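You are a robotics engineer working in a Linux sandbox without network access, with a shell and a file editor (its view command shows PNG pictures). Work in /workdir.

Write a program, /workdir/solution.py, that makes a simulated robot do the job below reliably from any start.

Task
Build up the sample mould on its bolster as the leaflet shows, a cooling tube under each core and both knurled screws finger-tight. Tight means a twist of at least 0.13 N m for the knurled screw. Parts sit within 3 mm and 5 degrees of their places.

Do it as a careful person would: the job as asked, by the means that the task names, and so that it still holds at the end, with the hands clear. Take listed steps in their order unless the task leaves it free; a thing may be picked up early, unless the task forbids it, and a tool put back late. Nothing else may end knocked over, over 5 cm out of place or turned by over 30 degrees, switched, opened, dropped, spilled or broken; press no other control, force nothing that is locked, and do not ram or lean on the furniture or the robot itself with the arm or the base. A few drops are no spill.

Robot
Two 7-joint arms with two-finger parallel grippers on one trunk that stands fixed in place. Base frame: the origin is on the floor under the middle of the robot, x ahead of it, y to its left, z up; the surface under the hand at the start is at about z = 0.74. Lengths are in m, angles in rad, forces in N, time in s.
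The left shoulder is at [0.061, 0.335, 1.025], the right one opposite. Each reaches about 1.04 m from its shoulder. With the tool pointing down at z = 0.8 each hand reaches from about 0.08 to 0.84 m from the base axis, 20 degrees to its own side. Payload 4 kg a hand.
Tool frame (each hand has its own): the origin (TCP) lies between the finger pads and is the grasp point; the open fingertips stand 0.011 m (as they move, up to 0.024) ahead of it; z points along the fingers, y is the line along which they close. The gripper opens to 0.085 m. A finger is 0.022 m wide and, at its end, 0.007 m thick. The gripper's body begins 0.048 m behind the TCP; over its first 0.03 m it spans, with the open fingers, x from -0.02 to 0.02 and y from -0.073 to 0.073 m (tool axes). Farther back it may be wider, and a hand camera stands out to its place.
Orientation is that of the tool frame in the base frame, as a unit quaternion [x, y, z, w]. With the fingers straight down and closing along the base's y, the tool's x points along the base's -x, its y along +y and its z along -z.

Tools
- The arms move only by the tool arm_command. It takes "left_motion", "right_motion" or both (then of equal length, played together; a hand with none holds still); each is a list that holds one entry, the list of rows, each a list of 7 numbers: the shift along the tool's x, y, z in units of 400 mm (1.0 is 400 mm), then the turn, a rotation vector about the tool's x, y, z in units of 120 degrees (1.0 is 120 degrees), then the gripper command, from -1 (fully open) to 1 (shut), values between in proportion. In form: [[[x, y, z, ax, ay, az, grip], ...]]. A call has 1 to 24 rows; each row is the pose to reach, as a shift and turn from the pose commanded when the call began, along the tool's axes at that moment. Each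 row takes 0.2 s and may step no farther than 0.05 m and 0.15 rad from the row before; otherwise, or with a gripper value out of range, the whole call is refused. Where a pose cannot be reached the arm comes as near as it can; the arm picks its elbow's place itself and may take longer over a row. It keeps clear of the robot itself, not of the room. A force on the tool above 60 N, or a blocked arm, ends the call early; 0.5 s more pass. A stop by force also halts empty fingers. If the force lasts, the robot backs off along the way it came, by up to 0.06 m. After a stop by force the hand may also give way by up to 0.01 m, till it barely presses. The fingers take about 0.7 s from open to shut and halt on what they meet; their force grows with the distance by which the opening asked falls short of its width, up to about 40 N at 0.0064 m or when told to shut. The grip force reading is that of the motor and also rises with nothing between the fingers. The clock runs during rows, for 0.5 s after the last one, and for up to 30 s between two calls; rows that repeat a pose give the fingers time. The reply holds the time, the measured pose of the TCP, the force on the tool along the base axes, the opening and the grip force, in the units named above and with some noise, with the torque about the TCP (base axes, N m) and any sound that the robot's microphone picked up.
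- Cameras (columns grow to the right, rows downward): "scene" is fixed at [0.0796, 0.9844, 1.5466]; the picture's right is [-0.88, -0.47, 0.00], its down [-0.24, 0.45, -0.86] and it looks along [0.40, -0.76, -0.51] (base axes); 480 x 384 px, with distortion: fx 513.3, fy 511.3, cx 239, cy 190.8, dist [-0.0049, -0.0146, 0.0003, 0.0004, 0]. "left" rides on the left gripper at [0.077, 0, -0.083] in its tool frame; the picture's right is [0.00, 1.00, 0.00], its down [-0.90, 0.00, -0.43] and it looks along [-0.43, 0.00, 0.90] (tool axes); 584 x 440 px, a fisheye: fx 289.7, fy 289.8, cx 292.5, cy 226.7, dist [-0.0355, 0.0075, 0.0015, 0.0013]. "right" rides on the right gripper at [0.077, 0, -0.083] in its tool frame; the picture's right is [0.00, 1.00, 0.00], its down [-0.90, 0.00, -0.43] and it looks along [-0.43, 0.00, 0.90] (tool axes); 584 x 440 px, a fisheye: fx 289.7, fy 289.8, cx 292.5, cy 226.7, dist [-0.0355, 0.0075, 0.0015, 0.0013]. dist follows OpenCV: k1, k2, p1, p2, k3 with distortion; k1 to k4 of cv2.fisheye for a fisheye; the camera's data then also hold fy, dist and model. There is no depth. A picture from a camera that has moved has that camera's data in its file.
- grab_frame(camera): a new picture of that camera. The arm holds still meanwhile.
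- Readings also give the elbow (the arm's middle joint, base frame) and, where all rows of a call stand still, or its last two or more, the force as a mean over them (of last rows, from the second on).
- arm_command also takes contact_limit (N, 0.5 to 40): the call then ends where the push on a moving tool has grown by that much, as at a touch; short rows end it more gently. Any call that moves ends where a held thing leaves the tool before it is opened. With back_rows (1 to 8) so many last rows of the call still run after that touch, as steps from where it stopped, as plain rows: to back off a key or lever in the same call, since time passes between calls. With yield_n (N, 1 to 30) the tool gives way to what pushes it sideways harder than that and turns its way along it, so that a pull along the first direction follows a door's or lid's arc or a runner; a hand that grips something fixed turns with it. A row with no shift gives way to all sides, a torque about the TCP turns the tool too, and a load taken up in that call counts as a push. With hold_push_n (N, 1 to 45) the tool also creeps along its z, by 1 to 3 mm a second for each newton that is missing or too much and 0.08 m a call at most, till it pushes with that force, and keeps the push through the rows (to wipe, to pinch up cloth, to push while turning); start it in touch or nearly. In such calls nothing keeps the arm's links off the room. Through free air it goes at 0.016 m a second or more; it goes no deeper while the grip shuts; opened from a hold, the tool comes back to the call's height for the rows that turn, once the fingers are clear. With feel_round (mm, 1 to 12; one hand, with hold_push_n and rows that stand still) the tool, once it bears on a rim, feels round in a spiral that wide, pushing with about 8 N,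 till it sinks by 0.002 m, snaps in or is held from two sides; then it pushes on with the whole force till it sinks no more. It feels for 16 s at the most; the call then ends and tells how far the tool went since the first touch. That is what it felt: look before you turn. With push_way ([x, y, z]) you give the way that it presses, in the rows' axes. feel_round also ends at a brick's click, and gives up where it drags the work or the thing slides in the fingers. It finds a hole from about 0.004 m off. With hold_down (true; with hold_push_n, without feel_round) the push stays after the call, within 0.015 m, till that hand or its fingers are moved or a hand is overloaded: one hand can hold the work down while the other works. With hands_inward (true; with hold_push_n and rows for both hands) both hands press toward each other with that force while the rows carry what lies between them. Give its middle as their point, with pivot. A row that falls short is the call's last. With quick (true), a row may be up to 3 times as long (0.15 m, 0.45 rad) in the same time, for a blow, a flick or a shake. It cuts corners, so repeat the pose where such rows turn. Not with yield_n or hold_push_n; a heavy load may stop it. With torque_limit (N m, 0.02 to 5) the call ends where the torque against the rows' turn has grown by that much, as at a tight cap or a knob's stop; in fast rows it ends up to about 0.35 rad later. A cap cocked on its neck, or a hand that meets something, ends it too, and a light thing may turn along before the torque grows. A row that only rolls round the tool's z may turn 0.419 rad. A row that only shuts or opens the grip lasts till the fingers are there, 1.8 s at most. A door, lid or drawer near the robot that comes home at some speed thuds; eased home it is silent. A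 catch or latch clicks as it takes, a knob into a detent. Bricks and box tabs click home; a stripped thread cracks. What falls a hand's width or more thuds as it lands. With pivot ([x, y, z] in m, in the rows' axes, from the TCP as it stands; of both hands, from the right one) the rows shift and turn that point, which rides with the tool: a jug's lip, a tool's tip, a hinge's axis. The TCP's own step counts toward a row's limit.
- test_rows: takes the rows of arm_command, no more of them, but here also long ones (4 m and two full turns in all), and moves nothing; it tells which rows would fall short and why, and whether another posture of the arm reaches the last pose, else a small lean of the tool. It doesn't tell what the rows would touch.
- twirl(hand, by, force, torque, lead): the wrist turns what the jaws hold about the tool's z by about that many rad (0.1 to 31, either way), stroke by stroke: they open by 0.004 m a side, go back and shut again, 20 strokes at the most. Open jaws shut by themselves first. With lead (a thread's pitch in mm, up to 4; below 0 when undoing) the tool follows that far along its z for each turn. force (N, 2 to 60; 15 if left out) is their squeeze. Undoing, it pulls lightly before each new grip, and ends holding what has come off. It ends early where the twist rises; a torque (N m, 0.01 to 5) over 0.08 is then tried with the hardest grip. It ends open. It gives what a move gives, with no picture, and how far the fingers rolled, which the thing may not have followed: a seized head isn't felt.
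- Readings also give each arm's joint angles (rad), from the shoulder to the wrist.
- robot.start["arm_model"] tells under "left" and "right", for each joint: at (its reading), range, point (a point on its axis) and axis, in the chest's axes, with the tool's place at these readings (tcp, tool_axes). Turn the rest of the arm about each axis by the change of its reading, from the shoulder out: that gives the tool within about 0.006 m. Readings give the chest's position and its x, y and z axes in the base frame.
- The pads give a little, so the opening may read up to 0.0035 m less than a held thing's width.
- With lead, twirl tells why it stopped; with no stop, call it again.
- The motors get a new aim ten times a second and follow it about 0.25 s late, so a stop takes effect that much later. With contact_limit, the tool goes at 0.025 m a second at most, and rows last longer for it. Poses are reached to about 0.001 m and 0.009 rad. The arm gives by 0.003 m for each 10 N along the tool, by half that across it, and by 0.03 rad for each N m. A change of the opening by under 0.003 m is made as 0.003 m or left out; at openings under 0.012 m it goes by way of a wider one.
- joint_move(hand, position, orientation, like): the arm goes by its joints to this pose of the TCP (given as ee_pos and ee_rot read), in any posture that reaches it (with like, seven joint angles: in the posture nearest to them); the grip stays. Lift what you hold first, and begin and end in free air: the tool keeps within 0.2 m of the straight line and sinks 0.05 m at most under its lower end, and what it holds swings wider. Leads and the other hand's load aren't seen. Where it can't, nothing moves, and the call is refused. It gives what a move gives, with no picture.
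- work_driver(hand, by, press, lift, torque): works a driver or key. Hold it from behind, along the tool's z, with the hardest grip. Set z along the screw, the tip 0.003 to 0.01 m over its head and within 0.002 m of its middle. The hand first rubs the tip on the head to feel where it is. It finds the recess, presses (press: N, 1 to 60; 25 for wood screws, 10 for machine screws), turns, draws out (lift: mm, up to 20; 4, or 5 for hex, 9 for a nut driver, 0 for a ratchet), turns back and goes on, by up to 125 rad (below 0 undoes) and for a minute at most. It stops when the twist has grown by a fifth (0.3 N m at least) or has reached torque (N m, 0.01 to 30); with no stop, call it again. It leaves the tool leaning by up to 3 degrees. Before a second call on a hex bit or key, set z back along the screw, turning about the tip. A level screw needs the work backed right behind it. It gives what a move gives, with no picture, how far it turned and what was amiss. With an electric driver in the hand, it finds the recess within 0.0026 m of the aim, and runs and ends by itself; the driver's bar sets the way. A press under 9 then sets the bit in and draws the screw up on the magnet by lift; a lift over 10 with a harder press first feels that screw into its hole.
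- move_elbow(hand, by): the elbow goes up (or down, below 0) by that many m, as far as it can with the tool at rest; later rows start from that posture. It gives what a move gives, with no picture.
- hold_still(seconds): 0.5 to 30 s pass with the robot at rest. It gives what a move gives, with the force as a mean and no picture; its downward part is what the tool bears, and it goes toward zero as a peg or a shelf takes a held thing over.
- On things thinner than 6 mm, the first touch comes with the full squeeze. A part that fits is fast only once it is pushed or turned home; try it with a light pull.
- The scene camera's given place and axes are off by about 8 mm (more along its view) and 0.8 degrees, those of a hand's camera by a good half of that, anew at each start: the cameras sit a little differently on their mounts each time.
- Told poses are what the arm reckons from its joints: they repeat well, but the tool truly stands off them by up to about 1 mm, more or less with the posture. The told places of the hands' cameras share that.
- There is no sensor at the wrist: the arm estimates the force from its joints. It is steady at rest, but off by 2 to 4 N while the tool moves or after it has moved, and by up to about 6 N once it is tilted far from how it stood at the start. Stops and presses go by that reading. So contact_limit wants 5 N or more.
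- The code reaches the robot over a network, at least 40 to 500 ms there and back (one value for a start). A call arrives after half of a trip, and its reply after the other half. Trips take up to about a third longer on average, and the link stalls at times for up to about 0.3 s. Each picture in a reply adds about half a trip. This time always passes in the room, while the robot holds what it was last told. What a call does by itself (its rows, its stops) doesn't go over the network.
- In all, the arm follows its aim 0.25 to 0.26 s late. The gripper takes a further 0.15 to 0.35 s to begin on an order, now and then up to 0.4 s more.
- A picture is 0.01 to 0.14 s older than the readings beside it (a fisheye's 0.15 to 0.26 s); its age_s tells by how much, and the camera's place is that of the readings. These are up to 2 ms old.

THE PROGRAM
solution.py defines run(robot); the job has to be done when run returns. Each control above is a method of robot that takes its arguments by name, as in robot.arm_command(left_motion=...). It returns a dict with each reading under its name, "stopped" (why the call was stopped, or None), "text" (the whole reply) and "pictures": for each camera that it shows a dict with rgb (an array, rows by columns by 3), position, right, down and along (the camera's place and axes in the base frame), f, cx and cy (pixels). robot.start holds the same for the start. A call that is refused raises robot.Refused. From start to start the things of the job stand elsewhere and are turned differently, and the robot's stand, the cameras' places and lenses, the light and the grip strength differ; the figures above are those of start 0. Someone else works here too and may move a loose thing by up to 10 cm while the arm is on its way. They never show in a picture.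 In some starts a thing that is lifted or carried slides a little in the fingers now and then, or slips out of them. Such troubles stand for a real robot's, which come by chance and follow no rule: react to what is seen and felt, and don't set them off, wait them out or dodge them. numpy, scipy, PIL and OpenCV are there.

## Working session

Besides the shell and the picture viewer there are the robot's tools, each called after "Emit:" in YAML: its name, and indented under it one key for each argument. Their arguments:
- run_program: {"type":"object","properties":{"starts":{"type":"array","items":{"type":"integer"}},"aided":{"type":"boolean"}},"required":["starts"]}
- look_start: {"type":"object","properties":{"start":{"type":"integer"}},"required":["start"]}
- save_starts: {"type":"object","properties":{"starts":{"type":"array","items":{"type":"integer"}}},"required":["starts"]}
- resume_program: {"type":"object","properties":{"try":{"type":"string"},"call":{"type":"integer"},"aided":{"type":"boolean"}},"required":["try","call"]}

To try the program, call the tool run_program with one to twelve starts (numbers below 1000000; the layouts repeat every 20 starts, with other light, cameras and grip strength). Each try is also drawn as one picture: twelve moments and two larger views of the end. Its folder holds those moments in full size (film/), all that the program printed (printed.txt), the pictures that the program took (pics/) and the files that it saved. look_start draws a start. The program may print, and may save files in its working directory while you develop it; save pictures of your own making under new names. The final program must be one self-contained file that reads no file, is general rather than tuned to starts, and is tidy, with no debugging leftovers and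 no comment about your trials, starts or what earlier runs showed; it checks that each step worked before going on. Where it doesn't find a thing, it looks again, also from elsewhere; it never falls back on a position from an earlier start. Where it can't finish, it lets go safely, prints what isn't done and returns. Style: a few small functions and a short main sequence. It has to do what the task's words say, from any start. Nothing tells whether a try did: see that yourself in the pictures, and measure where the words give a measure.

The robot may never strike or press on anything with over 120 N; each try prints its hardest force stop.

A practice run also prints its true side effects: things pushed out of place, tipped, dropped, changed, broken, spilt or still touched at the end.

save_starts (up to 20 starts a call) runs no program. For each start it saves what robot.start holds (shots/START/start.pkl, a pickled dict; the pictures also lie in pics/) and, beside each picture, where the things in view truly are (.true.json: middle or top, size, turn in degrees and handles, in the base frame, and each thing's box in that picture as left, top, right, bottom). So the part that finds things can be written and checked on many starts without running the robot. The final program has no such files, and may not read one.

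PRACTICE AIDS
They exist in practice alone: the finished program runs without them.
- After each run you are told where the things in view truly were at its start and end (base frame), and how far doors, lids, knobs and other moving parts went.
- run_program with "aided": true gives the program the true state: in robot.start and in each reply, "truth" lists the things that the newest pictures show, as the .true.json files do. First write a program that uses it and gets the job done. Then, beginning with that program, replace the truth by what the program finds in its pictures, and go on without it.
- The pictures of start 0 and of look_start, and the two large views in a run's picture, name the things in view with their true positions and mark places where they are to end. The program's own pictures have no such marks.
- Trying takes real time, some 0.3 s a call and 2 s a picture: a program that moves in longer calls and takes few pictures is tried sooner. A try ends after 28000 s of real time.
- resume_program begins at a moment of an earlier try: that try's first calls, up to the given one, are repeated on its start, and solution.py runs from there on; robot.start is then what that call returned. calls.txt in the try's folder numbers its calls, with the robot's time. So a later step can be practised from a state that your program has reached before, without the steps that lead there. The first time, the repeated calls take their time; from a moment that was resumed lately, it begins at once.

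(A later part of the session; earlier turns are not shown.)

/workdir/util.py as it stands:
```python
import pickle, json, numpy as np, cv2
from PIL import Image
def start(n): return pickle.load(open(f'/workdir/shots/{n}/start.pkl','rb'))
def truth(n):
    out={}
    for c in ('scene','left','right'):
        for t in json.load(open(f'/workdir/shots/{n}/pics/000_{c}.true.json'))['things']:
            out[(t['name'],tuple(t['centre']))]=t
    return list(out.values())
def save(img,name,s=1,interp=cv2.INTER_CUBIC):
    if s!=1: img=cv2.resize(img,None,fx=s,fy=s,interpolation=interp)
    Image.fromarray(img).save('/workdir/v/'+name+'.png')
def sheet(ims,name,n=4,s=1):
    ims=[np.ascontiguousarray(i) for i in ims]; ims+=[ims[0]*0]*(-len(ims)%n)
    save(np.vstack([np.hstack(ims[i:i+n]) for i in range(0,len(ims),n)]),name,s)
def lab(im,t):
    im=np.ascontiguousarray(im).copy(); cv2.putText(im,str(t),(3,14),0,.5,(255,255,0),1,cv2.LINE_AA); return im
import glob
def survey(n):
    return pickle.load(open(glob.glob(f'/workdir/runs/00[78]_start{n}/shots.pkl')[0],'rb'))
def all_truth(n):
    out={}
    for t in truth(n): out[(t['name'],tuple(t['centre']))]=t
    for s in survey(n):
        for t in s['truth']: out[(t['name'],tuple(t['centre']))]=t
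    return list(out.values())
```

```bash
cd /workdir && cat src/p6_*.py
```

```text
# ------------------------------------------------------------------ the bench

TURNS = np.array([0, .8, -.8, 1.6, -1.6])       # headings to try for a look, from the arm's own
AROUND = np.array([(.2, .5), (-.45, 0), (.2, -.5)])     # slants of three looks from all round
FAINT, SHARP, CRISP = .3, .4, .44               # edge strengths: on the bolster, where expected, anywhere


class Bench:
    """What is known of the things on the bench, and the arms that work there."""

    def __init__(self, robot):
        self.arms = [Arm(robot, 'left'), Arm(robot, 'right')]
        self.bolster, self.leaflet = None, None
        self.surveys, self.tightened, self.certain = 0, 0, False
        self.racks, self.loose, self.seated = [], [], []
        self.overview, self.top_views = [], []      # earlier views of bench and bolster, to tell what is new

    def arm_beside(self, point):
        return self.arms[int(point[1] < 0)]

    def fixtures(self):
        """The solids of all but the loose parts."""
        solids = [FLOOR, *self.racks] + [solid for part in self.seated for solid in part.solids()]
        if self.bolster is not None:
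            solids += bolster_solids(self.bolster)
        if self.leaflet is not None:
            solids += leaflet_solids(self.leaflet)
        return solids

    def solids(self, *without):
        return np.array(self.fixtures() + [s for part in self.loose if part not in without for s in part.solids()])

    def ceiling(self):
        """A height that is safely over all but the leaflet, even if a lost part stands on the bolster."""
        tops = [part.hull()[:, 2].max() for part in self.loose + self.seated]
        return max([DECK] + tops + [DECK + KINDS[name].height for name in self.lost()]) + .018

    def free_seats(self, name):
        seats = [standing(name, placed(self.bolster, xy, 0), self.bolster[2] + np.pi / 2, DECK + KINDS[name].home)
                 for xy in KINDS[name].seats]
        taken = [part.middle for part in self.seated if part.name == name]
        return [seat for seat in seats if all(np.linalg.norm(seat.middle - middle) > .02 for middle in taken)]

    def lost(self):
        """The kinds of which not all parts are accounted for, the longest first."""
        names = [part.name for part in self.loose + self.seated + [arm.load for arm in self.arms] if part]
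        kinds = [name for name, kind in KINDS.items() if names.count(name) < len(kind.seats)]
        return sorted(kinds, key=lambda name: -KINDS[name].height)

    def on_bolster(self, part):
        return floor_under(bolster_solids(self.bolster), part.middle) == DECK

    def wanted(self, seat):
        """The loose parts that could go into the seat; one that lies on the bolster has to go first."""
        parts = [part for part in self.loose if part.name == seat.name]
        return list(filter(self.on_bolster, parts)) or parts

    def bounds(self):
        return BENCH + self.bolster[:2] + [(-.03, -.02), (0, .02)]

    def sift(self, views, parts):
        """Prepares views of the bench so that the bolster, the leaflet and these parts are left out."""
        hulls = [part.hull() for part in parts] + ([] if self.leaflet is None else [leaflet_hull(self.leaflet)])
        return [view.ignore_bolster(self.bolster).ignore(hulls) for view in views]

    def has_room(self, part):
        """Whether the part can be where it seems: resting on the bench, and not inside something else."""
        offset = part.middle[:2] - self.bolster[:2]
        return (((BENCH[0] < offset) & (offset < BENCH[1])).all()
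                and abs(part.bottom - floor_under(self.fixtures(), part.middle)) < .005
                and distances(part.middle[None], self.solids()).min() > .003)

    def take_stock(self, views):
        """Finds the leaflet, the racks and the loose parts on the bench anew in these views."""
        self.leaflet, self.loose = None, list(filter(self.on_bolster, self.loose))
        self.leaflet = spot_leaflet(self.sift(views, self.loose + self.seated), self.bolster)
        self.racks, rated = spot_racks(self.sift(views, []), *self.bounds()), []
        for colour, guess in spot_parts(views, *self.bounds(), self.lost()):
            if self.has_room(guess):
                part, edges = fit_edges(guess, best_views(views, guess), self.solids(), .005, LEVEL)
                rated.append((colour + 2 * edges.sum() / max(len(edges), 2), part))
        for score, part in sorted(rated, key=lambda pair: -pair[0]):
            if score > 1.25 and part.name in self.lost() and self.has_room(part):
                self.loose.append(part)

    def shows_stranger(self, views, point):
        """Whether the views show, close to the point, a thing that is not known to be there."""
        points, maps = level_map(self.sift(views, self.loose + self.seated), point[:2] - .08, point[:2] + .08, TABLE + .01)
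        offset = points[..., :2] - self.bolster[:2]
        on_bench = ((BENCH[0] + .02 < offset) & (offset < BENCH[1] - .04)).all(-1)
        unknown = distances(points.reshape(-1, 3), near(self.solids()[1:], point, .2)).min(0, initial=1) > .012
        return ndimage.binary_erosion((sum(maps) > .6) & on_bench & unknown.reshape(on_bench.shape), np.ones((4, 4))).any()


def hover(bench, arm, pose):
    """The pose raised until hand and load are over everything, and leaning if the arm is too short."""
    pose = pose.raised(max(0, bench.ceiling() - pose.apply(arm.shape())[:, 2].min()))
    if arm.posture(pose) is None:
        return Pose(pose.p, turned(-.07 * rot_z(arm.azimuth(pose.p))[:, 1]) @ pose.R)
    return pose


def clearest(bench, arm, goal, way_by):
    """The least detour, up and toward the shoulder, that keeps the hand clear on its way to the goal."""
    if arm.posture(goal) is None:
        raise Trouble('a pose is out of reach')
    shape, solids, rooms = arm.shape(), bench.solids(), []
    detours = np.outer((0, .03, .07, .13, .22), UP + .6 * unit(arm.shoulder - (arm.pose.p + goal.p) / 2))
    for detour in detours:
        rooms.append(min((clearances(pose.apply(shape), solids, 1).min() for pose in way_by(detour)), default=-1))
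        if rooms[-1] > .009:
            break
    return detours[np.argmax(rooms)]


def glide(bench, arm, goal):
    """Goes to the goal gently and nearly straight, the wrist turning the way that it can."""
    def split(pose, joints):
        lean = Rotation.align_vectors(pose.R[:, 2], -UP)[0].as_rotvec()
        heading, spin = bearing(turned(-lean) @ pose.R[:, 0]) - arm.azimuth(pose.p), -joints[6] * arm.senses[6]
        return np.r_[pose.p, lean, spin + (heading - spin + np.pi) % (2 * np.pi) - np.pi]

    def course(detour, count=24):
        points = np.linspace(split(arm.pose, arm.joints), split(goal, arm.posture(goal)), count + 1)
        points[:, :3] += np.outer(np.sin(np.linspace(0, np.pi, count + 1)), detour)
        return [hover(bench, arm, Pose(x[:3], turned(x[3:6]) @ facing(x[6] + arm.azimuth(x[:3])))) for x in points[1:]]

    detour = clearest(bench, arm, goal, course)
    if not arm.can_follow(course(detour)):
        raise Refusal('the arm cannot go there straight')
    steps = [a.inverse() @ b for a, b in pairwise(course(detour))]
    pace = max(max(np.linalg.norm(step.p) / .02, np.linalg.norm(turn_of(step.R)) / .075) for step in steps)
    if stopped := arm.follow(course(detour, int(24 * pace) + 3)):
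        raise Trouble(stopped)
    if abs(goal.apply(arm.shape()) - arm.pose.apply(arm.shape())).max() > .012:
        raise Refusal('the arm fell short')


def swing(bench, arm, goal):
    """Goes to the goal by the joints."""
    def halts(detour):
        midway = arm.forward((arm.joints + arm.posture(goal)) / 2)
        return [Pose(midway.p + detour, midway.R), goal] if detour.any() else [goal]

    def course(detour):
        joints = [arm.joints] + [arm.posture(pose) for pose in halts(detour)]
        legs = pairwise(joints) if all(angles is not None for angles in joints) else []
        return [arm.forward(angles) for a, b in legs for angles in np.linspace(a, b, int(abs(b - a).max() / .1) + 6)[1:-1]]

    for pose in halts(clearest(bench, arm, goal, course)):
        if stopped := arm.jump(pose):
            raise Trouble(stopped)


def travel(bench, arm, goal):
    """Takes the hand to the goal; a load is carried gently wherever the arm can do so."""
    first, second = (glide, swing) if arm.load else (swing, glide)
    try:
        first(bench, arm, goal)
    except Refusal:
        second(bench, arm, goal)


def park(bench, arm):
    pose = Pose(arm.shoulder + rot_z(1.5 * arm.sign) @ (.33, 0, .05), facing(1.5 * arm.sign))
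    if np.linalg.norm(arm.pose.p - pose.p) > .02:
        travel(bench, arm, pose)


def make_way(bench, arm):
    park(bench, bench.arms[arm is bench.arms[0]])


def vantage(bench, arm, eye, headings, tilts):
    """A clear pose of the tool that brings its camera to the eye or a little above it; None if there is none."""
    for R in (facing(heading, np.radians(tilt)) for heading, tilt in product(headings, tilts)):
        pose = hover(bench, arm, Pose(eye - R @ LENS, R))
        if arm.posture(pose) is not None and clearances(pose.apply(arm.shape()), bench.solids(), 1).min() > .012:
            return pose


def look_from(bench, arm, poses):
    make_way(bench, arm)
    views = []
    for pose in filter(None, poses):
        travel(bench, arm, pose)
        views.append(arm.look(pose))
    return [view.classify(bench.bolster) for view in views] if bench.bolster is not None else views


def look_again(bench, earlier):
    """Views from the places from which the earlier ones were taken."""
    return [view for old in earlier for view in look_from(bench, old.arm, [old.stand])]


def look_down(bench, arm, eyes):
    """Views from those of the places to which the arm can bring its camera."""
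    return look_from(bench, arm, [vantage(bench, arm, eye, arm.azimuth(eye) + TURNS, (5, 15, 25, 35, 45)) for eye in eyes])


def look_at(bench, arm, point, headings, slants, height=.14):
    """Close views of the point from places over it (ahead, left), with one of these headings if that can be done."""
    height = max(height, bench.ceiling() + .095 - point[2])
    for heading in (*headings, *arm.azimuth(point) + TURNS):
        poses = [vantage(bench, arm, point + height * rot_z(heading) @ (ahead, left, 1), [heading],
                         np.arange(max(0, -55 * ahead), 50, 12)) for ahead, left in slants]
        if all(poses):
            return look_from(bench, arm, poses)
    raise Trouble('a place cannot be looked at')


def find_bolster(bench, robot):
    """The rough pose of the bolster, from the first pictures or else from new ones."""
    first = [View(robot.start['pictures'][arm.side]) for arm in bench.arms]
    eyes = np.array([(x, y, 1.15) for x, y in product((.45, .6), (.1, -.1, .3, -.3))])
    for views in chain([first], (look_down(bench, bench.arm_beside(eye), [eye]) for eye in eyes)):
        score, pose = spot_bolster(views)
        if score > .45:
            return pose
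    raise Trouble('the bolster was not found')


def measure_bolster(bench):
    """Calibrates each hand's camera on the bolster, which also gives its exact pose."""
    poses = []
    for arm in bench.arms:
        views = look_down(bench, arm, placed(bench.bolster, SQUARE * (.1, .1), 1.115))
        middle = placed(bench.bolster, (0, 0), .92)
        middle -= rot_z(arm.azimuth(middle))[:, 0] * max(0, np.hypot(*(middle - arm.shoulder)[:2]) - .68)
        for heading in arm.azimuth(middle) + np.array([-2.1, -.7, .7, 2.1]):
            eye = middle + facing(heading) @ LENS
            views += look_from(bench, arm, [vantage(bench, arm, eye, (heading, *arm.azimuth(eye) + TURNS), [0])])
        arm.mount, pose, misfit = calibrate(views, bench.bolster)
        if misfit > .4:
            raise Trouble('the cameras could not be calibrated')
        poses.append(pose)
    bench.bolster = np.mean(poses, 0)
    for arm, pose in zip(bench.arms, poses):
        arm.bias[:2] = (pose - bench.bolster)[:2]


def survey(bench):
    """Looks the whole bench over, each time from somewhat different places."""
    shift = rot_z(2.4 * bench.surveys)[:2, 0] * .04 * (bench.surveys > 0)
    views = []
    for arm in bench.arms[::-1]:
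        places = [(x, y * arm.sign) for i, x in enumerate((-.15, .01, .17)) for y in (.46, .27, .08)[::(-1) ** i]]
        views += look_down(bench, arm, placed(bench.bolster, places + shift, 1.115))
    bench.take_stock(views)
    bench.surveys, bench.certain = bench.surveys + 1, bench.surveys > 0
    return bench.sift(views, bench.loose)


def look_at_bolster(bench):
    middle = placed(bench.bolster, (0, 0), DECK + .04)
    return look_at(bench, bench.arm_beside(middle), middle, [bench.bolster[2]], AROUND * .85, .18)


def top_of(part):
    return np.r_[part.middle[:2], part.hull()[:, 2].max()]


def inspect(bench, arm, part, heading):
    """Close views of the part, and the part as they show it; None if it is not there."""
    if part.lying:
        along = sorted(bearing(part.axis) + np.array([0, np.pi]), key=lambda way: -np.cos(way - heading))
        views = look_at(bench, arm, top_of(part), along, [(0, .5), (0, 0), (0, -.5)])
    else:
        views = look_at(bench, arm, top_of(part), [heading], [(0, .3), (0, -.3)])
    found, score = measure(part, views, bench.solids(part), floor_under(bench.fixtures(), part.middle))
    return views, found if score > SHARP or bench.on_bolster(part) else None


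def sits(bench, seat, views):
    """Whether the views show the part that has come to the seat to be upright and down in it."""
    part, _ = measure(seat, views, bench.solids(), TABLE)
    off = part.at(seat.kind.height) - seat.at(seat.kind.height) - views[0].arm.bias
    return np.hypot(*off[:2]) < .0025 and -.006 < off[2] < .0025


def recognise(bench, views, close, place):
    """The lost part, in any pose, that best explains the views at the place, and its edge strength."""
    views, solids, rated = views + bench.sift(close, bench.loose + bench.seated), bench.solids(), []
    for name in bench.lost():
        reach = KINDS[name].length + .04
        cloud = Cloud([name], views, place[:2] - reach, place[:2] + reach, bench.bolster, solids)
        seats = [seat for seat in bench.free_seats(name) if cloud.fill(name, seat.middle, seat.pose.R) > FILLED / 2]
        rated += [cloud.rate(guess, close, solids) for guess in cloud.guesses(name, place) + seats]
    if not rated:
        return None, 0
    _, part = max(rated, key=lambda pair: pair[0])
    return measure(part, close, solids, floor_under(bench.fixtures(), part.middle))


def examine(bench, views, place):
    """Looks from close by at a place where the views show something new, and notes a lost part that is there."""
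    close = look_at(bench, bench.arm_beside(place), place + .02 * UP, [], [*AROUND, (0, 0)])
    part, score = recognise(bench, views, close, place)
    if part is None:
        return
    seats = [seat for seat in bench.free_seats(part.name) if np.linalg.norm(part.middle - seat.middle) < .006]
    if seats and not part.lying and sits(bench, seats[0], close):
        bench.seated.append(seats[0])
        bench.top_views = look_again(bench, bench.top_views)
    elif score > (FAINT if bench.on_bolster(part) else CRISP):
        bench.loose.append(part)


def find_strays(bench, views, low, high):
    """Examines the places where the views show something that is new and like a lost part."""
    if bench.lost():
        for place in Cloud(bench.lost(), views, low, high, bench.bolster, bench.solids(), 1.6 * VOXEL).peaks()[:5]:
            known = [solid for part in bench.loose for solid in part.solids()]
            if bench.lost() and distances(place[None], known).min(initial=1) > .005:
                examine(bench, [view.ignore(part.hull() for part in bench.loose) for view in views], place)


def search_bolster(bench):
    """Looks on and beside the bolster for the lost parts."""
    views = [view.keep_news(old).ignore(part.hull() for part in bench.loose)
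             for view, old in zip(look_again(bench, bench.top_views), bench.top_views)]
    find_strays(bench, views, bench.bolster[:2] - (.15, .19), bench.bolster[:2] + (.15, .19))


def shows(bench, views, part):
    """Whether the views show the edges and the colours of the part at its place."""
    views = best_views(views, part)
    points = (part.middle + probes(part.name)[0] @ part.pose.R.T)[None]
    colour = np.mean([sample(view.classes, view.project(points))[..., part.kind.shades].sum(-1) for view in views])
    return colour > .2 and fit_edges(part, views, bench.solids(part), .004, LEVEL)[1].mean() > CRISP


def search_bench(bench):
    """Sees which parts have left their places on the bench, and looks for the lost ones in any pose."""
    views = bench.sift(look_again(bench, bench.overview), bench.seated)
    bench.loose = [part for part in bench.loose if bench.on_bolster(part) or shows(bench, views, part)]
    views = [view.keep_news(old) for view, old in zip(views, bench.overview)]
    find_strays(bench, bench.sift(views, bench.loose), *bench.bounds())
```

```bash
cd /workdir && cat src/p7_*.py src/z_spy.py src/z_drop.py
```

```text
# ------------------------------------------------------------------ the job

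def rise(bench, arm):
    arm.slide(hover(bench, arm, arm.pose))


def let_go(bench, arm):
    """Opens the fingers just enough, lifts the hand clear and opens them wide."""
    arm.grip(min(arm.width + RELEASE + MM, OPEN))
    arm.load = None
    rise(bench, arm)
    arm.grip(OPEN)


def free_hand(bench, arm):
    """Lowers what the hand may still hold until it bears, and lets go."""
    if arm.load:
        arm.call('hold_still', seconds=1)
        if arm.width > .005:
            arm.slide(arm.pose.raised(TABLE - arm.pose.apply(arm.shape())[:, 2].min()), step=.004, contact_limit=6)
    if arm.opening < OPEN:
        let_go(bench, arm)


def holds(move):
    return abs(move.arm.width - move.width) < .003


def check_grip(move):
    if not holds(move):
        raise Trouble(f'the {move.part.kind.title} is not in the fingers')


def reach_for(bench, arm, pose, opening):
    """Brings the open fingers down on both sides of a part."""
    make_way(bench, arm)
    arm.grip(opening)
    travel(bench, arm, hover(bench, arm, pose))
    if arm.slide(pose, step=.004, contact_limit=8) and arm.pose.p[2] > pose.p[2] + .002:
        raise Trouble('the fingers met something on their way down')


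def pick_up(bench, move):
    arm = move.arm
    reach_for(bench, arm, move.pick, move.width + APPROACH)
    arm.grip(0)
    bench.loose.remove(move.part)
    bench.certain = False
    check_grip(move)
    arm.load = Part(move.part.name, move.pick.inverse() @ move.part.pose)
    rise(bench, arm)
    check_grip(move)


def lower(move, place):
    """Lowers the held part till it bears; true if it has come down as far as it should."""
    move.arm.slide(move.arm.pose.raised(place.p[2] - .003 - move.arm.pose.p[2]), step=.002, contact_limit=6)
    check_grip(move)
    return move.arm.pose.p[2] < place.p[2] + .007


def set_down(bench, move, place):
    """Puts the held part down on the bench."""
    travel(bench, move.arm, hover(bench, move.arm, place))
    move.arm.slide(place.raised(.02))
    lower(move, place)
    let_go(bench, move.arm)


def insert(bench, move):
    """Eases the held part into its seat, feeling for the hole if it lands on the rim."""
    arm, kind, place = move.arm, move.part.kind, Pose(move.place.p + move.arm.bias, move.place.R)
    travel(bench, arm, hover(bench, arm, place))
    arm.slide(place.raised(kind.rim - kind.home - kind.early + .007))
    for _ in range(4):
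        if lower(move, place):
            return let_go(bench, arm)
        arm.slide(arm.pose, hold_push_n=12, feel_round=4, push_way=(-UP @ arm.pose.R).tolist())
    raise Trouble(f'the {kind.title} did not go in')


def confirm(bench, seat):
    """Sees that the part sits in its seat, and keeps the views to tell what changes on the bolster."""
    views = look_again(bench, bench.top_views)
    if not sits(bench, seat, views):
        raise Trouble(f'the {seat.kind.title} does not sit in its place')
    bench.seated.append(seat)
    bench.top_views = views


def shift(bench, move):
    """Does the move; if that fails with the part still in the fingers, puts it back."""
    try:
        pick_up(bench, move)
        if move.seats:
            return insert(bench, move)
        set_down(bench, move, move.place)
        bench.loose.append(move.goal)
    except Trouble:
        move.arm.failures += [move.pick, move.place] if move.arm.load else [move.pick]
        if move.arm.load and holds(move):
            rise(bench, move.arm)
            set_down(bench, move, move.pick)
        raise


def dislodge(bench, part):
    """Draws a part that cannot be gripped where it lies into the open, under the shut fingertips."""
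    arm, way, pose = best_drag(bench, part)
    make_way(bench, arm)
    arm.grip(0)
    travel(bench, arm, hover(bench, arm, pose))
    bench.loose.remove(part)
    arm.failures.append(pose)
    if arm.slide(pose.raised(-.008), step=.002, contact_limit=6):
        arm.slide(Pose(arm.pose.p + way, arm.pose.R), step=.003, hold_push_n=6, push_way=(-UP @ arm.pose.R).tolist())
    rise(bench, arm)


def look_closer(bench, arm, part, heading):
    """Puts what close views show in the place of what was known of a loose part, and returns it."""
    views, found = inspect(bench, arm, part, heading)
    bench.loose.remove(part)
    if found is None:
        raise Trouble(f'a {part.kind.title} is no longer where it was')
    bench.loose.append(found)
    if not bench.certain and bench.shows_stranger(views, found.middle):
        raise Trouble('something has been moved')
    return found


def next_move(bench, seat):
    """The best move toward filling the seat, planned from a close look at the part that it takes."""
    seen = []
    while not (move := plan(bench, seat, seen)) or move.part not in seen:
        unseen = [part for part in bench.wanted(seat) if part not in seen]
        if move:
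            seen.append(look_closer(bench, move.arm, move.part, bearing(move.pick.R[:, 0])))
        elif unseen:
            seen.append(look_closer(bench, bench.arm_beside(unseen[0].middle), unseen[0], 0))
        else:
            for part in bench.wanted(seat)[:1]:
                dislodge(bench, part)
            raise Trouble(f'no {seat.kind.title} was found where it could be gripped')
    return move


def recover(bench, afresh):
    """Frees the hands and finds out where things are now."""
    for arm in bench.arms:
        free_hand(bench, arm)
    bench.loose = [part for part in bench.loose if not bench.on_bolster(part)]
    if afresh:
        survey(bench)
    elif not bench.lost():
        search_bench(bench)
    for search in (search_bolster, search_bench, survey):
        if bench.lost():
            search(bench)


def persist(bench, step, title):
    """Repeats a step until it tells that it is done, and recovers from its setbacks."""
    setbacks, upset = 0, False
    for _ in range(40):
        try:
            if upset:
                recover(bench, afresh=setbacks % 3 == 0)
                upset = False
            if step():
                return
        except Trouble as trouble:
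            print('Setback:', trouble)
            setbacks, upset = setbacks + 1, True
            if setbacks == 10:
                break
    raise Trouble(f'gave up on the {title}')


def install(bench, name):
    """Brings a part of the kind into a free seat, or a step nearer to it; true once all are filled."""
    for seat in bench.free_seats(name)[:1]:
        move = next_move(bench, seat)
        shift(bench, move)
        if move.seats:
            confirm(bench, seat)
    return not bench.free_seats(name)


def tighten(bench, screw):
    """Twirls a screw that stands in its hole down until it is tight, and sees that it is down."""
    head = screw.at(.019 + fingertip(screw.kind.width))
    arm = min(bench.arms, key=lambda arm: np.linalg.norm(head - arm.shoulder))
    reach_for(bench, arm, Pose(head + arm.bias, facing(arm.azimuth(head))), screw.kind.width + .008)
    for _ in range(4):
        if tight := 'twist' in (arm.call('twirl', hand=arm.side, by=31, force=15, torque=.25, lead=1.5) or ''):
            break
        arm.slide(arm.pose.raised(head[2] - arm.pose.p[2]))
    let_go(bench, arm)
    bench.top_views = look_again(bench, bench.top_views)
    bench.seated.remove(screw)
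    down = sits(bench, screw.raised(-THREAD), bench.top_views)
    bench.seated.append(screw.raised(-THREAD) if tight and down else screw)
    if not (tight and down):
        raise Trouble('a knurled screw did not get tight')
    bench.tightened += 1
    return True


def get_ready(bench, robot):
    """Finds the bolster, calibrates the cameras on it and surveys the bench."""
    for _ in range(3):
        try:
            bench.bolster = find_bolster(bench, robot)
            measure_bolster(bench)
            bench.overview = survey(bench)
            bench.top_views = look_at_bolster(bench)
            return
        except Trouble as trouble:
            print('Setback:', trouble)
    raise Trouble('the bench could not be surveyed')


def withdraw(bench):
    """Leaves both hands empty and clear of the work."""
    for arm, step in product(bench.arms, (free_hand, park)):
        try:
            step(bench, arm)
        except Trouble as trouble:
            print(f'The {arm.side} hand may not be clear:', trouble)


def report(bench):
    """Prints what is not done."""
    for name, kind in KINDS.items():
        if missing := len(kind.seats) - sum(part.name == name for part in bench.seated):
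            print(f'Not done: {kind.title}, {missing} of {len(kind.seats)} not in place')
    if bench.tightened < len(ROWS):
        print(f'Not done: knurled screw, {len(ROWS) - bench.tightened} of {len(ROWS)} not tight')


def run(robot):
    bench = Bench(robot)
    try:
        get_ready(bench, robot)
        for name, kind in KINDS.items():
            persist(bench, partial(install, bench, name), kind.title)
            for screw in [part for part in bench.seated if part.name == name == 'screw']:
                persist(bench, partial(tighten, bench, screw), kind.title)
    except Trouble as trouble:
        print('Stopped:', trouble)
    withdraw(bench)
    report(bench)


# ---- development wrapper
import time as _time, pickle as _pickle, traceback as _tb
_log = open('log.txt', 'w'); _ev = []; _S = {'truth': [], 'pic': -1, 't': 0, 'n': 0}
def L(*a): print(f"[{_S['n']} {_S['t']:.0f}s]", *a, file=_log, flush=True)
def _r(x, k=1e3, d=1): return np.round(np.asarray(x, float) * k, d).tolist()
_NM = {'brass cooling tube': 'tube', 'mould core': 'core', 'bronze stripper ring': 'ring', 'keeper bar': 'keeper', 'copper sprue puller': 'puller', 'thick guide pillar': 'thick', 'thin guide pillar': 'thin', 'knurled screw': 'screw'}
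def _true(part):
    ts = [t for t in _S['truth'] if _NM.get(t['name']) == part.name]
    if not ts: return ''
    t = min(ts, key=lambda t: np.linalg.norm(t['centre'] - part.middle))
    return f"err {_r(part.middle - t['centre'])} tilt {t.get('tilt')}" if np.linalg.norm(t['centre'] - part.middle) < .06 else ''
def _deg(x): return round(float(np.degrees(np.arccos(np.clip(x, -1, 1)))))
def _pack(views):
    return [dict(png=cv2.imencode('.png', v.pixels)[1], p=v.pose.p, R=v.pose.R, focal=v.focal, centre=v.centre, dist=v.dist, bias=v.arm.bias.copy()) for v in views]
def _pp(p): return p and (p.name, p.pose.p, p.pose.R)
def _state(b): return dict(n=_S['n'], truth=_S['truth'], bolster=b.bolster, leaflet=b.leaflet, racks=list(b.racks), loose=[_pp(p) for p in b.loose], seated=[_pp(p) for p in b.seated])
class _Spy:
    def __init__(s, robot): s._r = robot; s.start = robot.start; s.Refused = robot.Refused
    def __getattr__(s, name):
        def call(**kw):
            try: r = _S.get('hook', lambda f, n, kw: f(**kw))(getattr(s._r, name), name, kw)
            except s._r.Refused as e:
                L('REFUSED', name, str(e)[:100], {k: _r(v, 1, 2) for k, v in kw.items() if k in ('position', 'like')}, _S.get('joints')); raise
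            if name == 'test_rows':
                _S['n'] += 1
                if 'short' in r['text']: L('   ', r['text'][:170])
                return r
            _S['n'] += 1; _S['t'] = r.get('t', _S['t'])
            if r.get('truth') and r.get('pictures'): _S['truth'] = r['truth']
            side = kw.get('hand') or ('left' if 'left_motion' in kw else 'right' if 'right_motion' in kw else None)
            _S['joints'] = [r.get(k + '_joint angles') for k in ('left', 'right')]
            opts = {k: v for k, v in kw.items() if k not in ('hand', 'position', 'orientation', 'like', 'left_motion', 'right_motion', 'push_way')}
            if side and (opts or r.get('stopped')):
                L('   ', name, side[0], opts, _r(r[side + '_ee_pos']), 'F', r[side + '_force'], 'w', r[side + '_grip_width'], '|', (r.get('stopped') or '')[:90])
            extra = [l for l in r['text'].split('\n') if any(w in l for w in ('sound', 'thud', 'crack', 'click', 'short', 'rolled', 'went since'))]
            if extra: L('       ', ' '.join(extra)[:200])
            return r
        return call
def _wrap(name, after=None, before=None):
    f = globals()[name]
    def g(*a, **k):
        if before: before(*a, **k)
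        t = _time.process_time(); r = f(*a, **k); _S['cpu'] = _time.process_time() - t
        if after: after(r, *a, **k)
        return r
    globals()[name] = g
_wrap('best_fit', lambda r, *a: _S.setdefault('fits', []).append(r))
def _fits(): return _r([f[1] for f in _S.pop('fits', [])], 1, 2)
def _ins(r, bench, arm, part, heading):
    views, found = r
    if found: L('inspect', part.name, 'shift', _r(found.middle - part.middle), 'lean', _deg(found.axis[2]), _fits(), _true(found))
    else: L('inspect', part.name, 'NOT FOUND', _r(part.middle), _fits(), _true(part))
    if part.lying or not found or part.bottom > TABLE + .005: _ev.append(dict(_state(bench), tag='inspect', part=_pp(part), found=_pp(found), views=_pack(views)))
_wrap('inspect', _ins, lambda *a: _S.pop('fits', None))
_wrap('measure', lambda r, *a: _S.__setitem__('measured', r))
def _sits(r, bench, seat, views):
    p, sc = _S['measured']; h = seat.kind.height
    L('sits', r, seat.name, _r(p.at(h) - seat.at(h) - views[0].arm.bias), _fits(), _true(seat))
    if not r or seat.name in ('core', 'thick', 'thin'): _ev.append(dict(_state(bench), tag='sits', ok=r, part=_pp(seat), views=_pack(views)))
_wrap('sits', _sits, lambda *a: _S.pop('fits', None))
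_wrap('look_at', lambda r, *a: _S.__setitem__('close', r))
_wrap('recognise', lambda r, *a: _S.__setitem__('rec', r))
_peaks = Cloud.peaks
def _pk(c):
    r = _peaks(c); L('peaks', _r(r[:5], d=0)); return r
Cloud.peaks = _pk
def _stray(r, bench, views, place):
    m = _S['rec']; where = 'deck' if len(views) < 6 else 'bench'
    L('stray', where, _S['lost'], '->', bench.lost(), *((m[0].name, 'at', _r(m[0].middle, d=0), 'lean', _deg(m[0].axis[2]), round(m[1], 2), _true(m[0])) if m[0] else ()), 'cpu', round(_S['cpu']))
    _ev.append(dict(_S['state'], truth=_S['truth'], tag='stray', where=where, place=place, found=_pp(m[0]), views=_pack(views), before=_pack(_S['olds']) if where == 'deck' else None, close=_pack(_S['close'] or [])))
_wrap('examine', _stray, lambda b, *a: _S.update(state=_state(b), olds=b.top_views, close=None, fits=[], lost=b.lost()))
_wrap('shows', lambda r, b, v, p: r or L('gone', p.name, _r(p.middle, d=0), _true(p)))
_plan = plan
def plan(bench, seat, seen):
    r = _plan(bench, seat, seen)
    if r is None: _ev.append(dict(_state(bench), tag='noplan', part=_pp(seat)))
    return r
_wrap('calibrate', lambda r, *a: L('calibrate', _r(r[0]), _r(r[1]), round(r[2], 2)))
_take = Bench.take_stock
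def _take_stock(b, views):
    _take(b, views)
    if b.surveys < 2: _ev.append(dict(_state(b), tag='survey', views=_pack(views)))
Bench.take_stock = _take_stock
_wrap('survey', lambda r, b: L('survey', f"cpu {_S['cpu']:.0f} MB {_rss()}", 'missing', b.lost(), 'lying', [(p.name, _r(p.middle, d=0)) for p in b.loose if p.lying], 'bolster', _r(b.bolster, d=0)))
_wrap('pick_up', before=lambda b, m: L('PICK', m.part.name, m.arm.side, 'cost %.2f' % m.cost, 'at', _r(m.pick.p), 'tilt', _deg(-m.pick.R[2, 2]), 'head', _r(bearing(m.pick.R[:, 0]), 57.3, 0), '->', _r(m.place.p), _deg(-m.place.R[2, 2]), _r(bearing(m.place.R[:, 0]), 57.3, 0), 'w', _r(m.width)))
_wrap('check_grip', before=lambda m: holds(m) or L('    width', m.arm.width))
_glide = glide
def glide(bench, arm, goal):
    try: _glide(bench, arm, goal)
    except Refusal as e: L('    no glide', e); raise
_wrap('best_drag', lambda r, b, p: L('DRAG', p.name, r[0].side, _r(r[1]), _r(r[2].p), _deg(-r[2].R[2, 2])))
_print = print
def print(*a, **k):
    if 'file' not in k: L('PRINT', *a)
    _print(*[str(x)[:70] for x in a] if 'file' not in k else a, **k)
_sv = survey
def survey(b):
    if b.surveys >= _S.get('max_surveys', 4): raise SystemError('too many surveys')
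    return _sv(b)
_run = run
def run(robot):
    try: _run(_Spy(robot))
    except Exception:
        L(_tb.format_exc()); _print(_tb.format_exc()[-60:])
    finally:
        _print('calls', _S['n'], 't', _S['t'], 'cpu', round(_time.process_time()), 'MB', _rss()); _pickle.dump(_ev, open('ev.pkl', 'wb'))


_rng = None
def _hook(f, name, kw):
    global _rng
    key = next((k for k in kw if k.endswith('_motion')), None)
    if _S.get('drop') is None or not key or name == 'test_rows': return f(**kw)
    rows = kw[key][0]
    if _S['drop'] >= len(rows): _S['drop'] -= len(rows); return f(**kw)
    k = min(_S.pop('drop'), 17); rows = [list(r) for r in rows[:k + 3]]; rows += [list(rows[-1]) for _ in range(k + 5 - len(rows))]
    for r in rows[k:]: r[6] = max(-1., 1 - 2 * (_S['width'] + .008) / OPEN)
    r = f(**dict(kw, **{key: [rows]})); r = f(**{key: [[[0.] * 6 + [1.]]]}); L('FORCED DROP', _r(r[key.split('_')[0] + '_ee_pos'], d=0))
    return dict(r, stopped='forced drop')
_S['hook'] = _hook
_carry0 = glide
def glide(bench, arm, goal):
    global _rng
    _rng = _rng or np.random.default_rng(int(bench.bolster[0] * 1e7))
    if arm.load is not None and _rng.random() < _ODDS:
        far = np.linalg.norm(goal.p - arm.pose.p) / .02 + 3
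        _S.update(drop=int(far * _rng.random() ** .7), width=float(arm.width))
    try: _carry0(bench, arm, goal)
    finally: _S.pop('drop', None)
_ODDS = .3
```

```bash
cd /workdir && cat ed.py lg2.py dbg2.py t14.py t19.py; ls runs | tail -20
```

```text
def sub(f,*pairs):
    p=f'/workdir/src/{f}.py'; s=open(p).read()
    for a,b in zip(pairs[::2],pairs[1::2]):
        assert s.count(a)>=1,(f,a[:60]); s=s.replace(a,b)
    open(p,'w').write(s)
def swap(f,start,end,new):
    p=f'/workdir/src/{f}.py'; s=open(p).read(); a=s.index(start); b=s.index(end,a+1) if end else len(s)
    open(p,'w').write(s[:a]+new+s[b:])
import sys,glob,lg
pat=sys.argv[1]; a=int(sys.argv[2]) if len(sys.argv)>2 else 0; b=int(sys.argv[3]) if len(sys.argv)>3 else 10**9
for d in sorted(glob.glob('runs/'+pat)):
    print('==',d[5:]); L=[l for l in open(d+'/log.txt') if l.startswith('[')]; trouble=False; last=None
    for l in L:
        n=int(l[1:].split()[0])
        if 'PICK' in l and not trouble: last=l
        if any(w in l for w in ('PRINT','FORCED','REFUSED')):
            if last and a<=n<=b: print(lg.short(last)[:90])
            last=None; trouble=True
        skip=any(w in l for w in ('went since','Setback: forced','contact_limit','calibrate','rolled','thud','carried')) 
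        if trouble and not skip and a<=n<=b: print(lg.short(l)[:140])
        if 'sits True' in l: trouble=False
import time,sys,re,os
for f in ('p1_model','p2_vision','p3_fit','p4_arm','p5_plan','p6_bench'): exec(open(f'/workdir/src/{f}.py').read())
import util; from util import start,truth,save,sheet,lab,pickle,json,glob,Image,all_truth
NM={'brass cooling tube':'tube','mould core':'core','bronze stripper ring':'ring','keeper bar':'keeper','copper sprue puller':'puller','thick guide pillar':'thick','thin guide pillar':'thin','knurled screw':'screw'}
class Rb: pass
def new_bench(n=0):
    r=Rb(); r.start=start(n%20); return Bench(r)
def run_views(run,a,b):
    cal=[json.loads(m) for m in re.findall(r'calibrate (\[.*?\]) ',open(run+'/log.txt').read())]; V=[]
    for f in sorted(glob.glob(run+'/pics/*.png')):
        k,side=os.path.basename(f)[:-4].split('_')
        if a<=int(k)<=b and side!='scene':
            d=json.load(open(f[:-4]+'.json')); d['rgb']=np.array(Image.open(f).convert('RGB'))
            V.append(View(d,np.array(cal[side=='right'])*1e-3)); V[-1].k=int(k)
    return V
def ev_view(d):
    if 'png' in d: d=dict(d,rgb=cv2.imdecode(d['png'],-1))
    v=View(dict(rgb=d['rgb'],right=d['R'][:,0],down=d['R'][:,1],along=d['R'][:,2],position=d['p'],f=d['focal'][0],fy=d['focal'][1],cx=d['centre'][0],cy=d['centre'][1],dist=d['dist'])); return v
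def draw(view,part,solids,half=40,px=320,c=None):
    s=px/2/half; c=view.project(part.middle if c is None else c)
    im=cv2.warpAffine(view.pixels,np.float32([[s,0,(half-c[0])*s],[0,s,(half-c[1])*s]]),(px,px),flags=cv2.INTER_CUBIC)
    if solids is not None:
        for u in view.project(visible_edges(part,view,solids)[0]): cv2.circle(im,tuple(np.int32(np.rint((u-c+half)*s))),0,(255,0,255),2)
    return im
def topmap(solids,c,half=.1,px=320,pts=None):
    g=grid(c[:2]-half,c[:2]+half,2*half/px,TABLE)[::-1,::-1]; S=np.array(solids)[1:]
    d=distances(g.reshape(-1,3),S); h=np.where(d<0,S[:,6:7],TABLE).max(0).reshape(g.shape[:2])
    im=cv2.applyColorMap(np.uint8(np.clip((h-TABLE)/.1,0,1)**.6*255),cv2.COLORMAP_VIRIDIS)[...,::-1].copy()
    if pts is not None:
        for p in pts: cv2.circle(im,(int((c[1]+half-p[1])/2/half*px),int((c[0]+half-p[0])/2/half*px)),1,(255,0,0),-1)
    return im[:px,:px]

def P(t): return t and Part(t[0],Pose(t[1],t[2]))
def events(pat,tag=None):
    for run in sorted(glob.glob('/workdir/runs/'+pat)):
        for e in pickle.load(open(run+'/ev.pkl','rb')):
            if tag in (None,e['tag']): e['run']=run.split('/')[-1].replace('_start','/'); yield e
def ev_bench(e):
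    B=new_bench(); B.bolster,B.leaflet,B.racks=e['bolster'],e['leaflet'],e['racks']; B.loose=[P(t) for t in e['loose']]; B.seated=[P(t) for t in e['seated']]; return B
exec(open('dbg2.py').read()); exec(open('src/p7_task.py').read())
def inspect(b,a,p,h): return [],Part(p.name,p.pose)
Bench.shows_stranger=lambda *a:False
def stock(n):
    B=new_bench(n); B.bolster,B.leaflet,B.racks,L=pickle.load(open(f'/tmp/stock{n}.pkl','rb')); B.loose=[Part(k,Pose(p,R)) for k,p,R in L]; return B
def dry(B):
    out=[]
    for name,kind in KINDS.items():
        for goal in B.free_seats(name):
            for tr in range(5):
                try: m=next_move(B,goal)
                except (Trouble,RecursionError): out.append(f'{name}:NONE{[(p.middle[:2]-B.bolster[:2]).round(3).tolist() for p in B.loose if p.name==name]}'); break
                B.loose.remove(m.part); tl=np.degrees(np.arccos(-m.pick.R[2,2]))
                g=clearances(m.pick.apply(hand_shape(m.width,m.width+APPROACH)),B.solids()).min()*1e3
                off=abs(m.part.pose.inverse().apply(m.pick.p+m.pick.R[:,2]*fingertip(m.width))[0])*1e3
                if g<2.5 or not m.seats or (name=='keeper' and off>8): out.append(f'{m.part.name}{"" if m.seats else ">"} c{m.cost:.1f} t{tl:.0f} g{g:.1f} w{m.width*1e3:.0f}'+(f' o{off:.0f}' if name=='keeper' else ''))
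                if m.seats: B.seated.append(goal); break
                B.loose.append(m.goal)
    return out
if __name__=='__main__':
  for n in map(int,sys.argv[1:]):
    t0=time.time(); o=dry(stock(n)); print(n,round(time.time()-t0),' | '.join(o))
import time,sys
for f in ('p1_model','p2_vision','p3_fit','p4_arm','p5_plan','p6_bench'): exec(open(f'/workdir/src/{f}.py').read())
from util import *
NM={'brass cooling tube':'tube','mould core':'core','bronze stripper ring':'ring','keeper bar':'keeper','copper sprue puller':'puller','thick guide pillar':'thick','thin guide pillar':'thin','knurled screw':'screw'}
class Rb: pass
cal=pickle.load(open('cal.pkl','rb'))
for n in map(int,sys.argv[1:]):
    r=Rb(); r.start=start(n); B=Bench(r); B.bolster=cal[n,'left'][6:9]; t0=time.time(); T=all_truth(n)
    V=[View(s['pic'],cal[n,s['hand']][:6]) for s in __import__("util").survey(n) if s['tag']=='survey']
    B.take_stock([v.classify(B.bolster) for v in V]); bad=[]
    for p in B.loose:
        ts=[np.array(t['centre']) for t in T if NM[t['name']]==p.name]
        e=min([np.linalg.norm(t-p.middle) for t in ts],default=1)
        if e>.004 and (len(ts)==len(p.kind.seats) or e<.02): bad.append((p.name,p.lying,round(e*1e3)))
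    print(n,round(time.time()-t0),'missing',B.lost(),'bad',bad,len(B.racks),flush=True)
    pickle.dump((B.bolster,B.leaflet,B.racks,[(p.name,p.pose.p,p.pose.R) for p in B.loose]),open(f'/tmp/stock{n}.pkl','wb'))
015_start17
015_start18
015_start19
016_start3
016_start4
017_start10
017_start11
017_start12
017_start13
017_start14
017_start15
017_start16
017_start17
017_start18
017_start19
018_start11
018_start13
018_start14
018_start16
018_start18
```

```bash
cd /workdir && export OMP_NUM_THREADS=1 OPENBLAS_NUM_THREADS=1; d=$(ls -d runs/018_start18*); grep -n -v "^\[[0-9]* [0-9]*s\]     \(arm_command\|hold_still\)" $d/log.txt | grep -n -i "screw\|DRAG\|REFUSED\|PRINT\|no glide" | cut -c1-260 | head -50
```

```text
3:3:[105 196s] survey cpu 23 MB 289 missing [] lying [('screw', [313.0, -208.0, 750.0]), ('screw', [601.0, -205.0, 750.0])] bolster [520.0, -71.0, -0.0]
23:37:[270 592s] PRINT Setback: the core is not in the fingers
44:74:[450 995s] PRINT Setback: stopped in row 4 (right hand): the held thing left the tool; the commanded pose is now the measured one
51:85:[507 1119s] PRINT Setback: the keeper bar does not sit in its place
57:93:[555 1231s] PRINT Setback: the keeper bar does not sit in its place
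58:94:[610 1308s] survey cpu 11 MB 455 missing ['keeper'] lying [('screw', [313.0, -207.0, 750.0]), ('screw', [600.0, -205.0, 750.0])] bolster [520.0, -71.0, -0.0]
64:102:[659 1426s] PRINT Setback: the keeper bar does not sit in its place
70:110:[707 1525s] PRINT Setback: the keeper bar does not sit in its place
76:118:[755 1625s] PRINT Setback: the keeper bar does not sit in its place
77:119:[810 1704s] survey cpu 13 MB 478 missing ['keeper'] lying [('screw', [313.0, -207.0, 750.0]), ('screw', [601.0, -205.0, 750.0])] bolster [520.0, -71.0, -0.0]
84:128:[865 1834s] PRINT Setback: a keeper bar is no longer where it was
91:137:[979 2052s] inspect screw shift [3.0, -0.0, -0.8] lean 73 [0.59, 0.59] 
92:138:[979 2052s] PICK screw left cost 1.06 at [333.2, -204.2, 775.1] tilt 19 head -169.0 -> [536.0, -71.0, 830.2] 54 180.0 w 20.0
94:141:[986 2080s]     no glide the arm cannot go there straight
95:142:[986 2080s] REFUSED joint_move it found no way there; nothing moved {'position': [0.54, -0.07, 0.89], 'like': [1.06, 0.75, 0.0, 1.81, -1.56, -0.78, -2.39]} [[0.913, 0.932, -0.073, 0.963, -0.246, 1.389, 2.051], [-1.312, 0.049, 0.204, 1.714, -0.01, 1.381,
96:144:[994 2094s] PRINT Setback: it found no way there; nothing moved
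99:147:[1072 2231s] stray bench ['screw'] -> [] screw at [315.0, -211.0, 749.0] lean 73 0.58  cpu 5
100:148:[1082 2266s] inspect screw shift [0.7, 1.4, 0.0] lean 73 [0.57, 0.57] 
101:149:[1082 2266s] PICK screw left cost 1.66 at [332.7, -208.4, 775.1] tilt 19 head -177.0 -> [536.0, -71.0, 830.2] 54 180.0 w 20.0
103:152:[1088 2282s]     no glide the arm cannot go there straight
104:153:[1088 2282s] REFUSED joint_move it found no way there; nothing moved {'position': [0.54, -0.07, 0.89], 'like': [1.06, 0.75, 0.0, 1.81, -1.56, -0.78, -2.39]} [[0.97, 0.977, 0.024, 0.864, -0.297, 1.491, 2.196], [-1.382, 0.047, 0.129, 1.719, -0.007, 1.375
105:155:[1096 2296s] PRINT Setback: it found no way there; nothing moved
108:158:[1174 2430s] stray bench ['screw'] -> [] screw at [314.0, -210.0, 749.0] lean 73 0.58  cpu 6
109:159:[1184 2464s] inspect screw shift [-2.2, 1.9, 0.8] lean 90 [0.59, 0.59] 
110:160:[1184 2464s] PICK screw right cost 0.61 at [312.0, -208.5, 765.8] tilt 0 head -180.0 -> [599.6, -539.0, 765.8] 0 2.0 w 20.0
111:163:[1208 2530s] inspect screw shift [-3.1, -1.4, -0.8] lean 73 [0.57, 0.57] 
112:164:[1208 2530s] PICK screw right cost 0.35 at [573.4, -540.9, 766.6] tilt 59 head 1.0 -> [560.6, -79.6, 833.3] 14 -60.0 w 20.0
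113:167:[1230 2580s] sits True screw [-0.1, -0.1, -0.4] [0.74, 0.74] 
114:168:[1239 2592s] inspect screw shift [-0.1, 1.3, 0.0] lean 90 [0.58, 0.61] 
115:169:[1239 2592s] DRAG screw right [30.0, 0.0, 0.0] [610.9, -202.2, 783.8] 11
116:172:[1244 2609s] PRINT Setback: no knurled screw was found where it could be gripped
117:173:[1302 2691s] survey cpu 9 MB 535 missing [] lying [('screw', [617.0, -205.0, 750.0])] bolster [520.0, -71.0, -0.0]
118:174:[1312 2720s] inspect screw NOT FOUND [616.8, -205.2, 750.0] [0.39, 0.41] 
119:175:[1312 2720s] PRINT Setback: a knurled screw is no longer where it was
121:177:[1333 2756s] stray deck ['screw'] -> [] screw at [621.0, -197.0, 755.0] lean 180 0.63  cpu 5
122:178:[1342 2779s] inspect screw shift [-0.5, -0.6, -0.0] lean 179 [0.42, 0.61] 
123:179:[1342 2779s] PICK screw right cost 1.05 at [624.8, -215.7, 781.2] tilt 76 head 110.0 -> [626.0, -538.2, 768.0] 15 2.0 w 10.0
125:182:[1347 2806s] PRINT Setback: the knurled screw is not in the fingers
127:184:[1372 2850s] stray deck ['screw'] -> [] screw at [612.0, -193.0, 756.0] lean 179 0.62  cpu 4
128:185:[1381 2874s] inspect screw shift [-0.0, -0.4, -0.6] lean 179 [0.49, 0.6] 
129:186:[1381 2874s] PICK screw right cost 1.54 at [616.7, -210.8, 776.7] tilt 75 head 101.0 -> [621.0, -538.3, 768.0] 15 2.0 w 10.0
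131:190:[1386 2901s] PRINT Setback: the knurled screw is not in the fingers
```

```bash
cd /workdir && d=$(ls -d runs/018_start18*); sed -n '179,200p' $d/log.txt | cut -c1-220; ls $d/pics | tail -12; tail -30 $d/calls.txt | cut -c1-160
```

```text
[1342 2779s] PICK screw right cost 1.05 at [624.8, -215.7, 781.2] tilt 76 head 110.0 -> [626.0, -538.2, 768.0] 15 2.0 w 10.0
[1346 2804s]     arm_command r {'contact_limit': 8} [624.2, -215.4, 781.6] F [-2.2, -3.1, -0.2] w 0.0195 | 
[1347 2806s]     width 0.0
[1347 2806s] PRINT Setback: the knurled screw is not in the fingers
[1360 2832s] peaks [[614.0, -189.0, 756.0]]
[1372 2850s] stray deck ['screw'] -> [] screw at [612.0, -193.0, 756.0] lean 179 0.62  cpu 4
[1381 2874s] inspect screw shift [-0.0, -0.4, -0.6] lean 179 [0.49, 0.6] 
[1381 2874s] PICK screw right cost 1.54 at [616.7, -210.8, 776.7] tilt 75 head 101.0 -> [621.0, -538.3, 768.0] 15 2.0 w 10.0
[1384 2898s]     arm_command r {'contact_limit': 8} [616.6, -210.4, 776.4] F [-3.0, -4.4, -0.4] w 0.02 | 
[1386 2901s]     arm_command r {} [615.9, -211.0, 868.8] F [-2.5, -3.2, -2.4] w 0.0 | stopped in row 6 (right hand): the held thing left the tool; the commanded pose is now the
[1386 2901s]     width 0.0
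[1386 2901s] PRINT Setback: the knurled screw is not in the fingers
[1390 2907s] Traceback (most recent call last):
  File "solution.py", line 1697, in run
    try: _run(_Spy(robot))
         ~~~~^^^^^^^^^^^^^
  File "solution.py", line 1586, in run
    persist(bench, partial(install, bench, name), kind.title)
    ~~~~~~~^^^^^^^^^^^^^^^^^^^^^^^^^^^^^^^^^^^^^^^^^^^^^^^^^^
  File "solution.py", line 1507, in persist
    recover(bench, afresh=setbacks % 3 == 0)
    ~~~~~~~^^^^^^^^^^^^^^^^^^^^^^^^^^^^^^^^^
981_left.json
981_left.png
984_left.json
984_left.png
987_left.json
987_left.png
990_left.json
990_left.png
993_left.json
993_left.png
997_right.json
997_right.png
1361 2835.7 s joint_move
1362 2837.0 s hold_still
1363 2837.2 s grab_frame
1364 2840.8 s joint_move
1365 2842.0 s hold_still
1366 2842.3 s grab_frame
1367 2845.9 s joint_move
1368 2847.2 s hold_still
1369 2847.4 s grab_frame
1370 2849.1 s joint_move
1371 2850.4 s hold_still
1372 2850.6 s grab_frame
1373 2865.8 s joint_move
1374 2867.1 s hold_still
1375 2867.3 s grab_frame
1376 2869.7 s joint_move
1377 2871.0 s hold_still
1378 2871.2 s grab_frame
1379 2872.8 s joint_move
1380 2874.1 s hold_still
1381 2874.3 s grab_frame
1382 2885.9 s arm_command
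1383 2892.4 s joint_move
1384 2897.9 s arm_command
1385 2899.5 s arm_command
1386 2901.3 s arm_command
1387 2903.1 s hold_still
1388 2904.4 s arm_command
1389 2905.4 s arm_command
1390 2907.4 s arm_command
```

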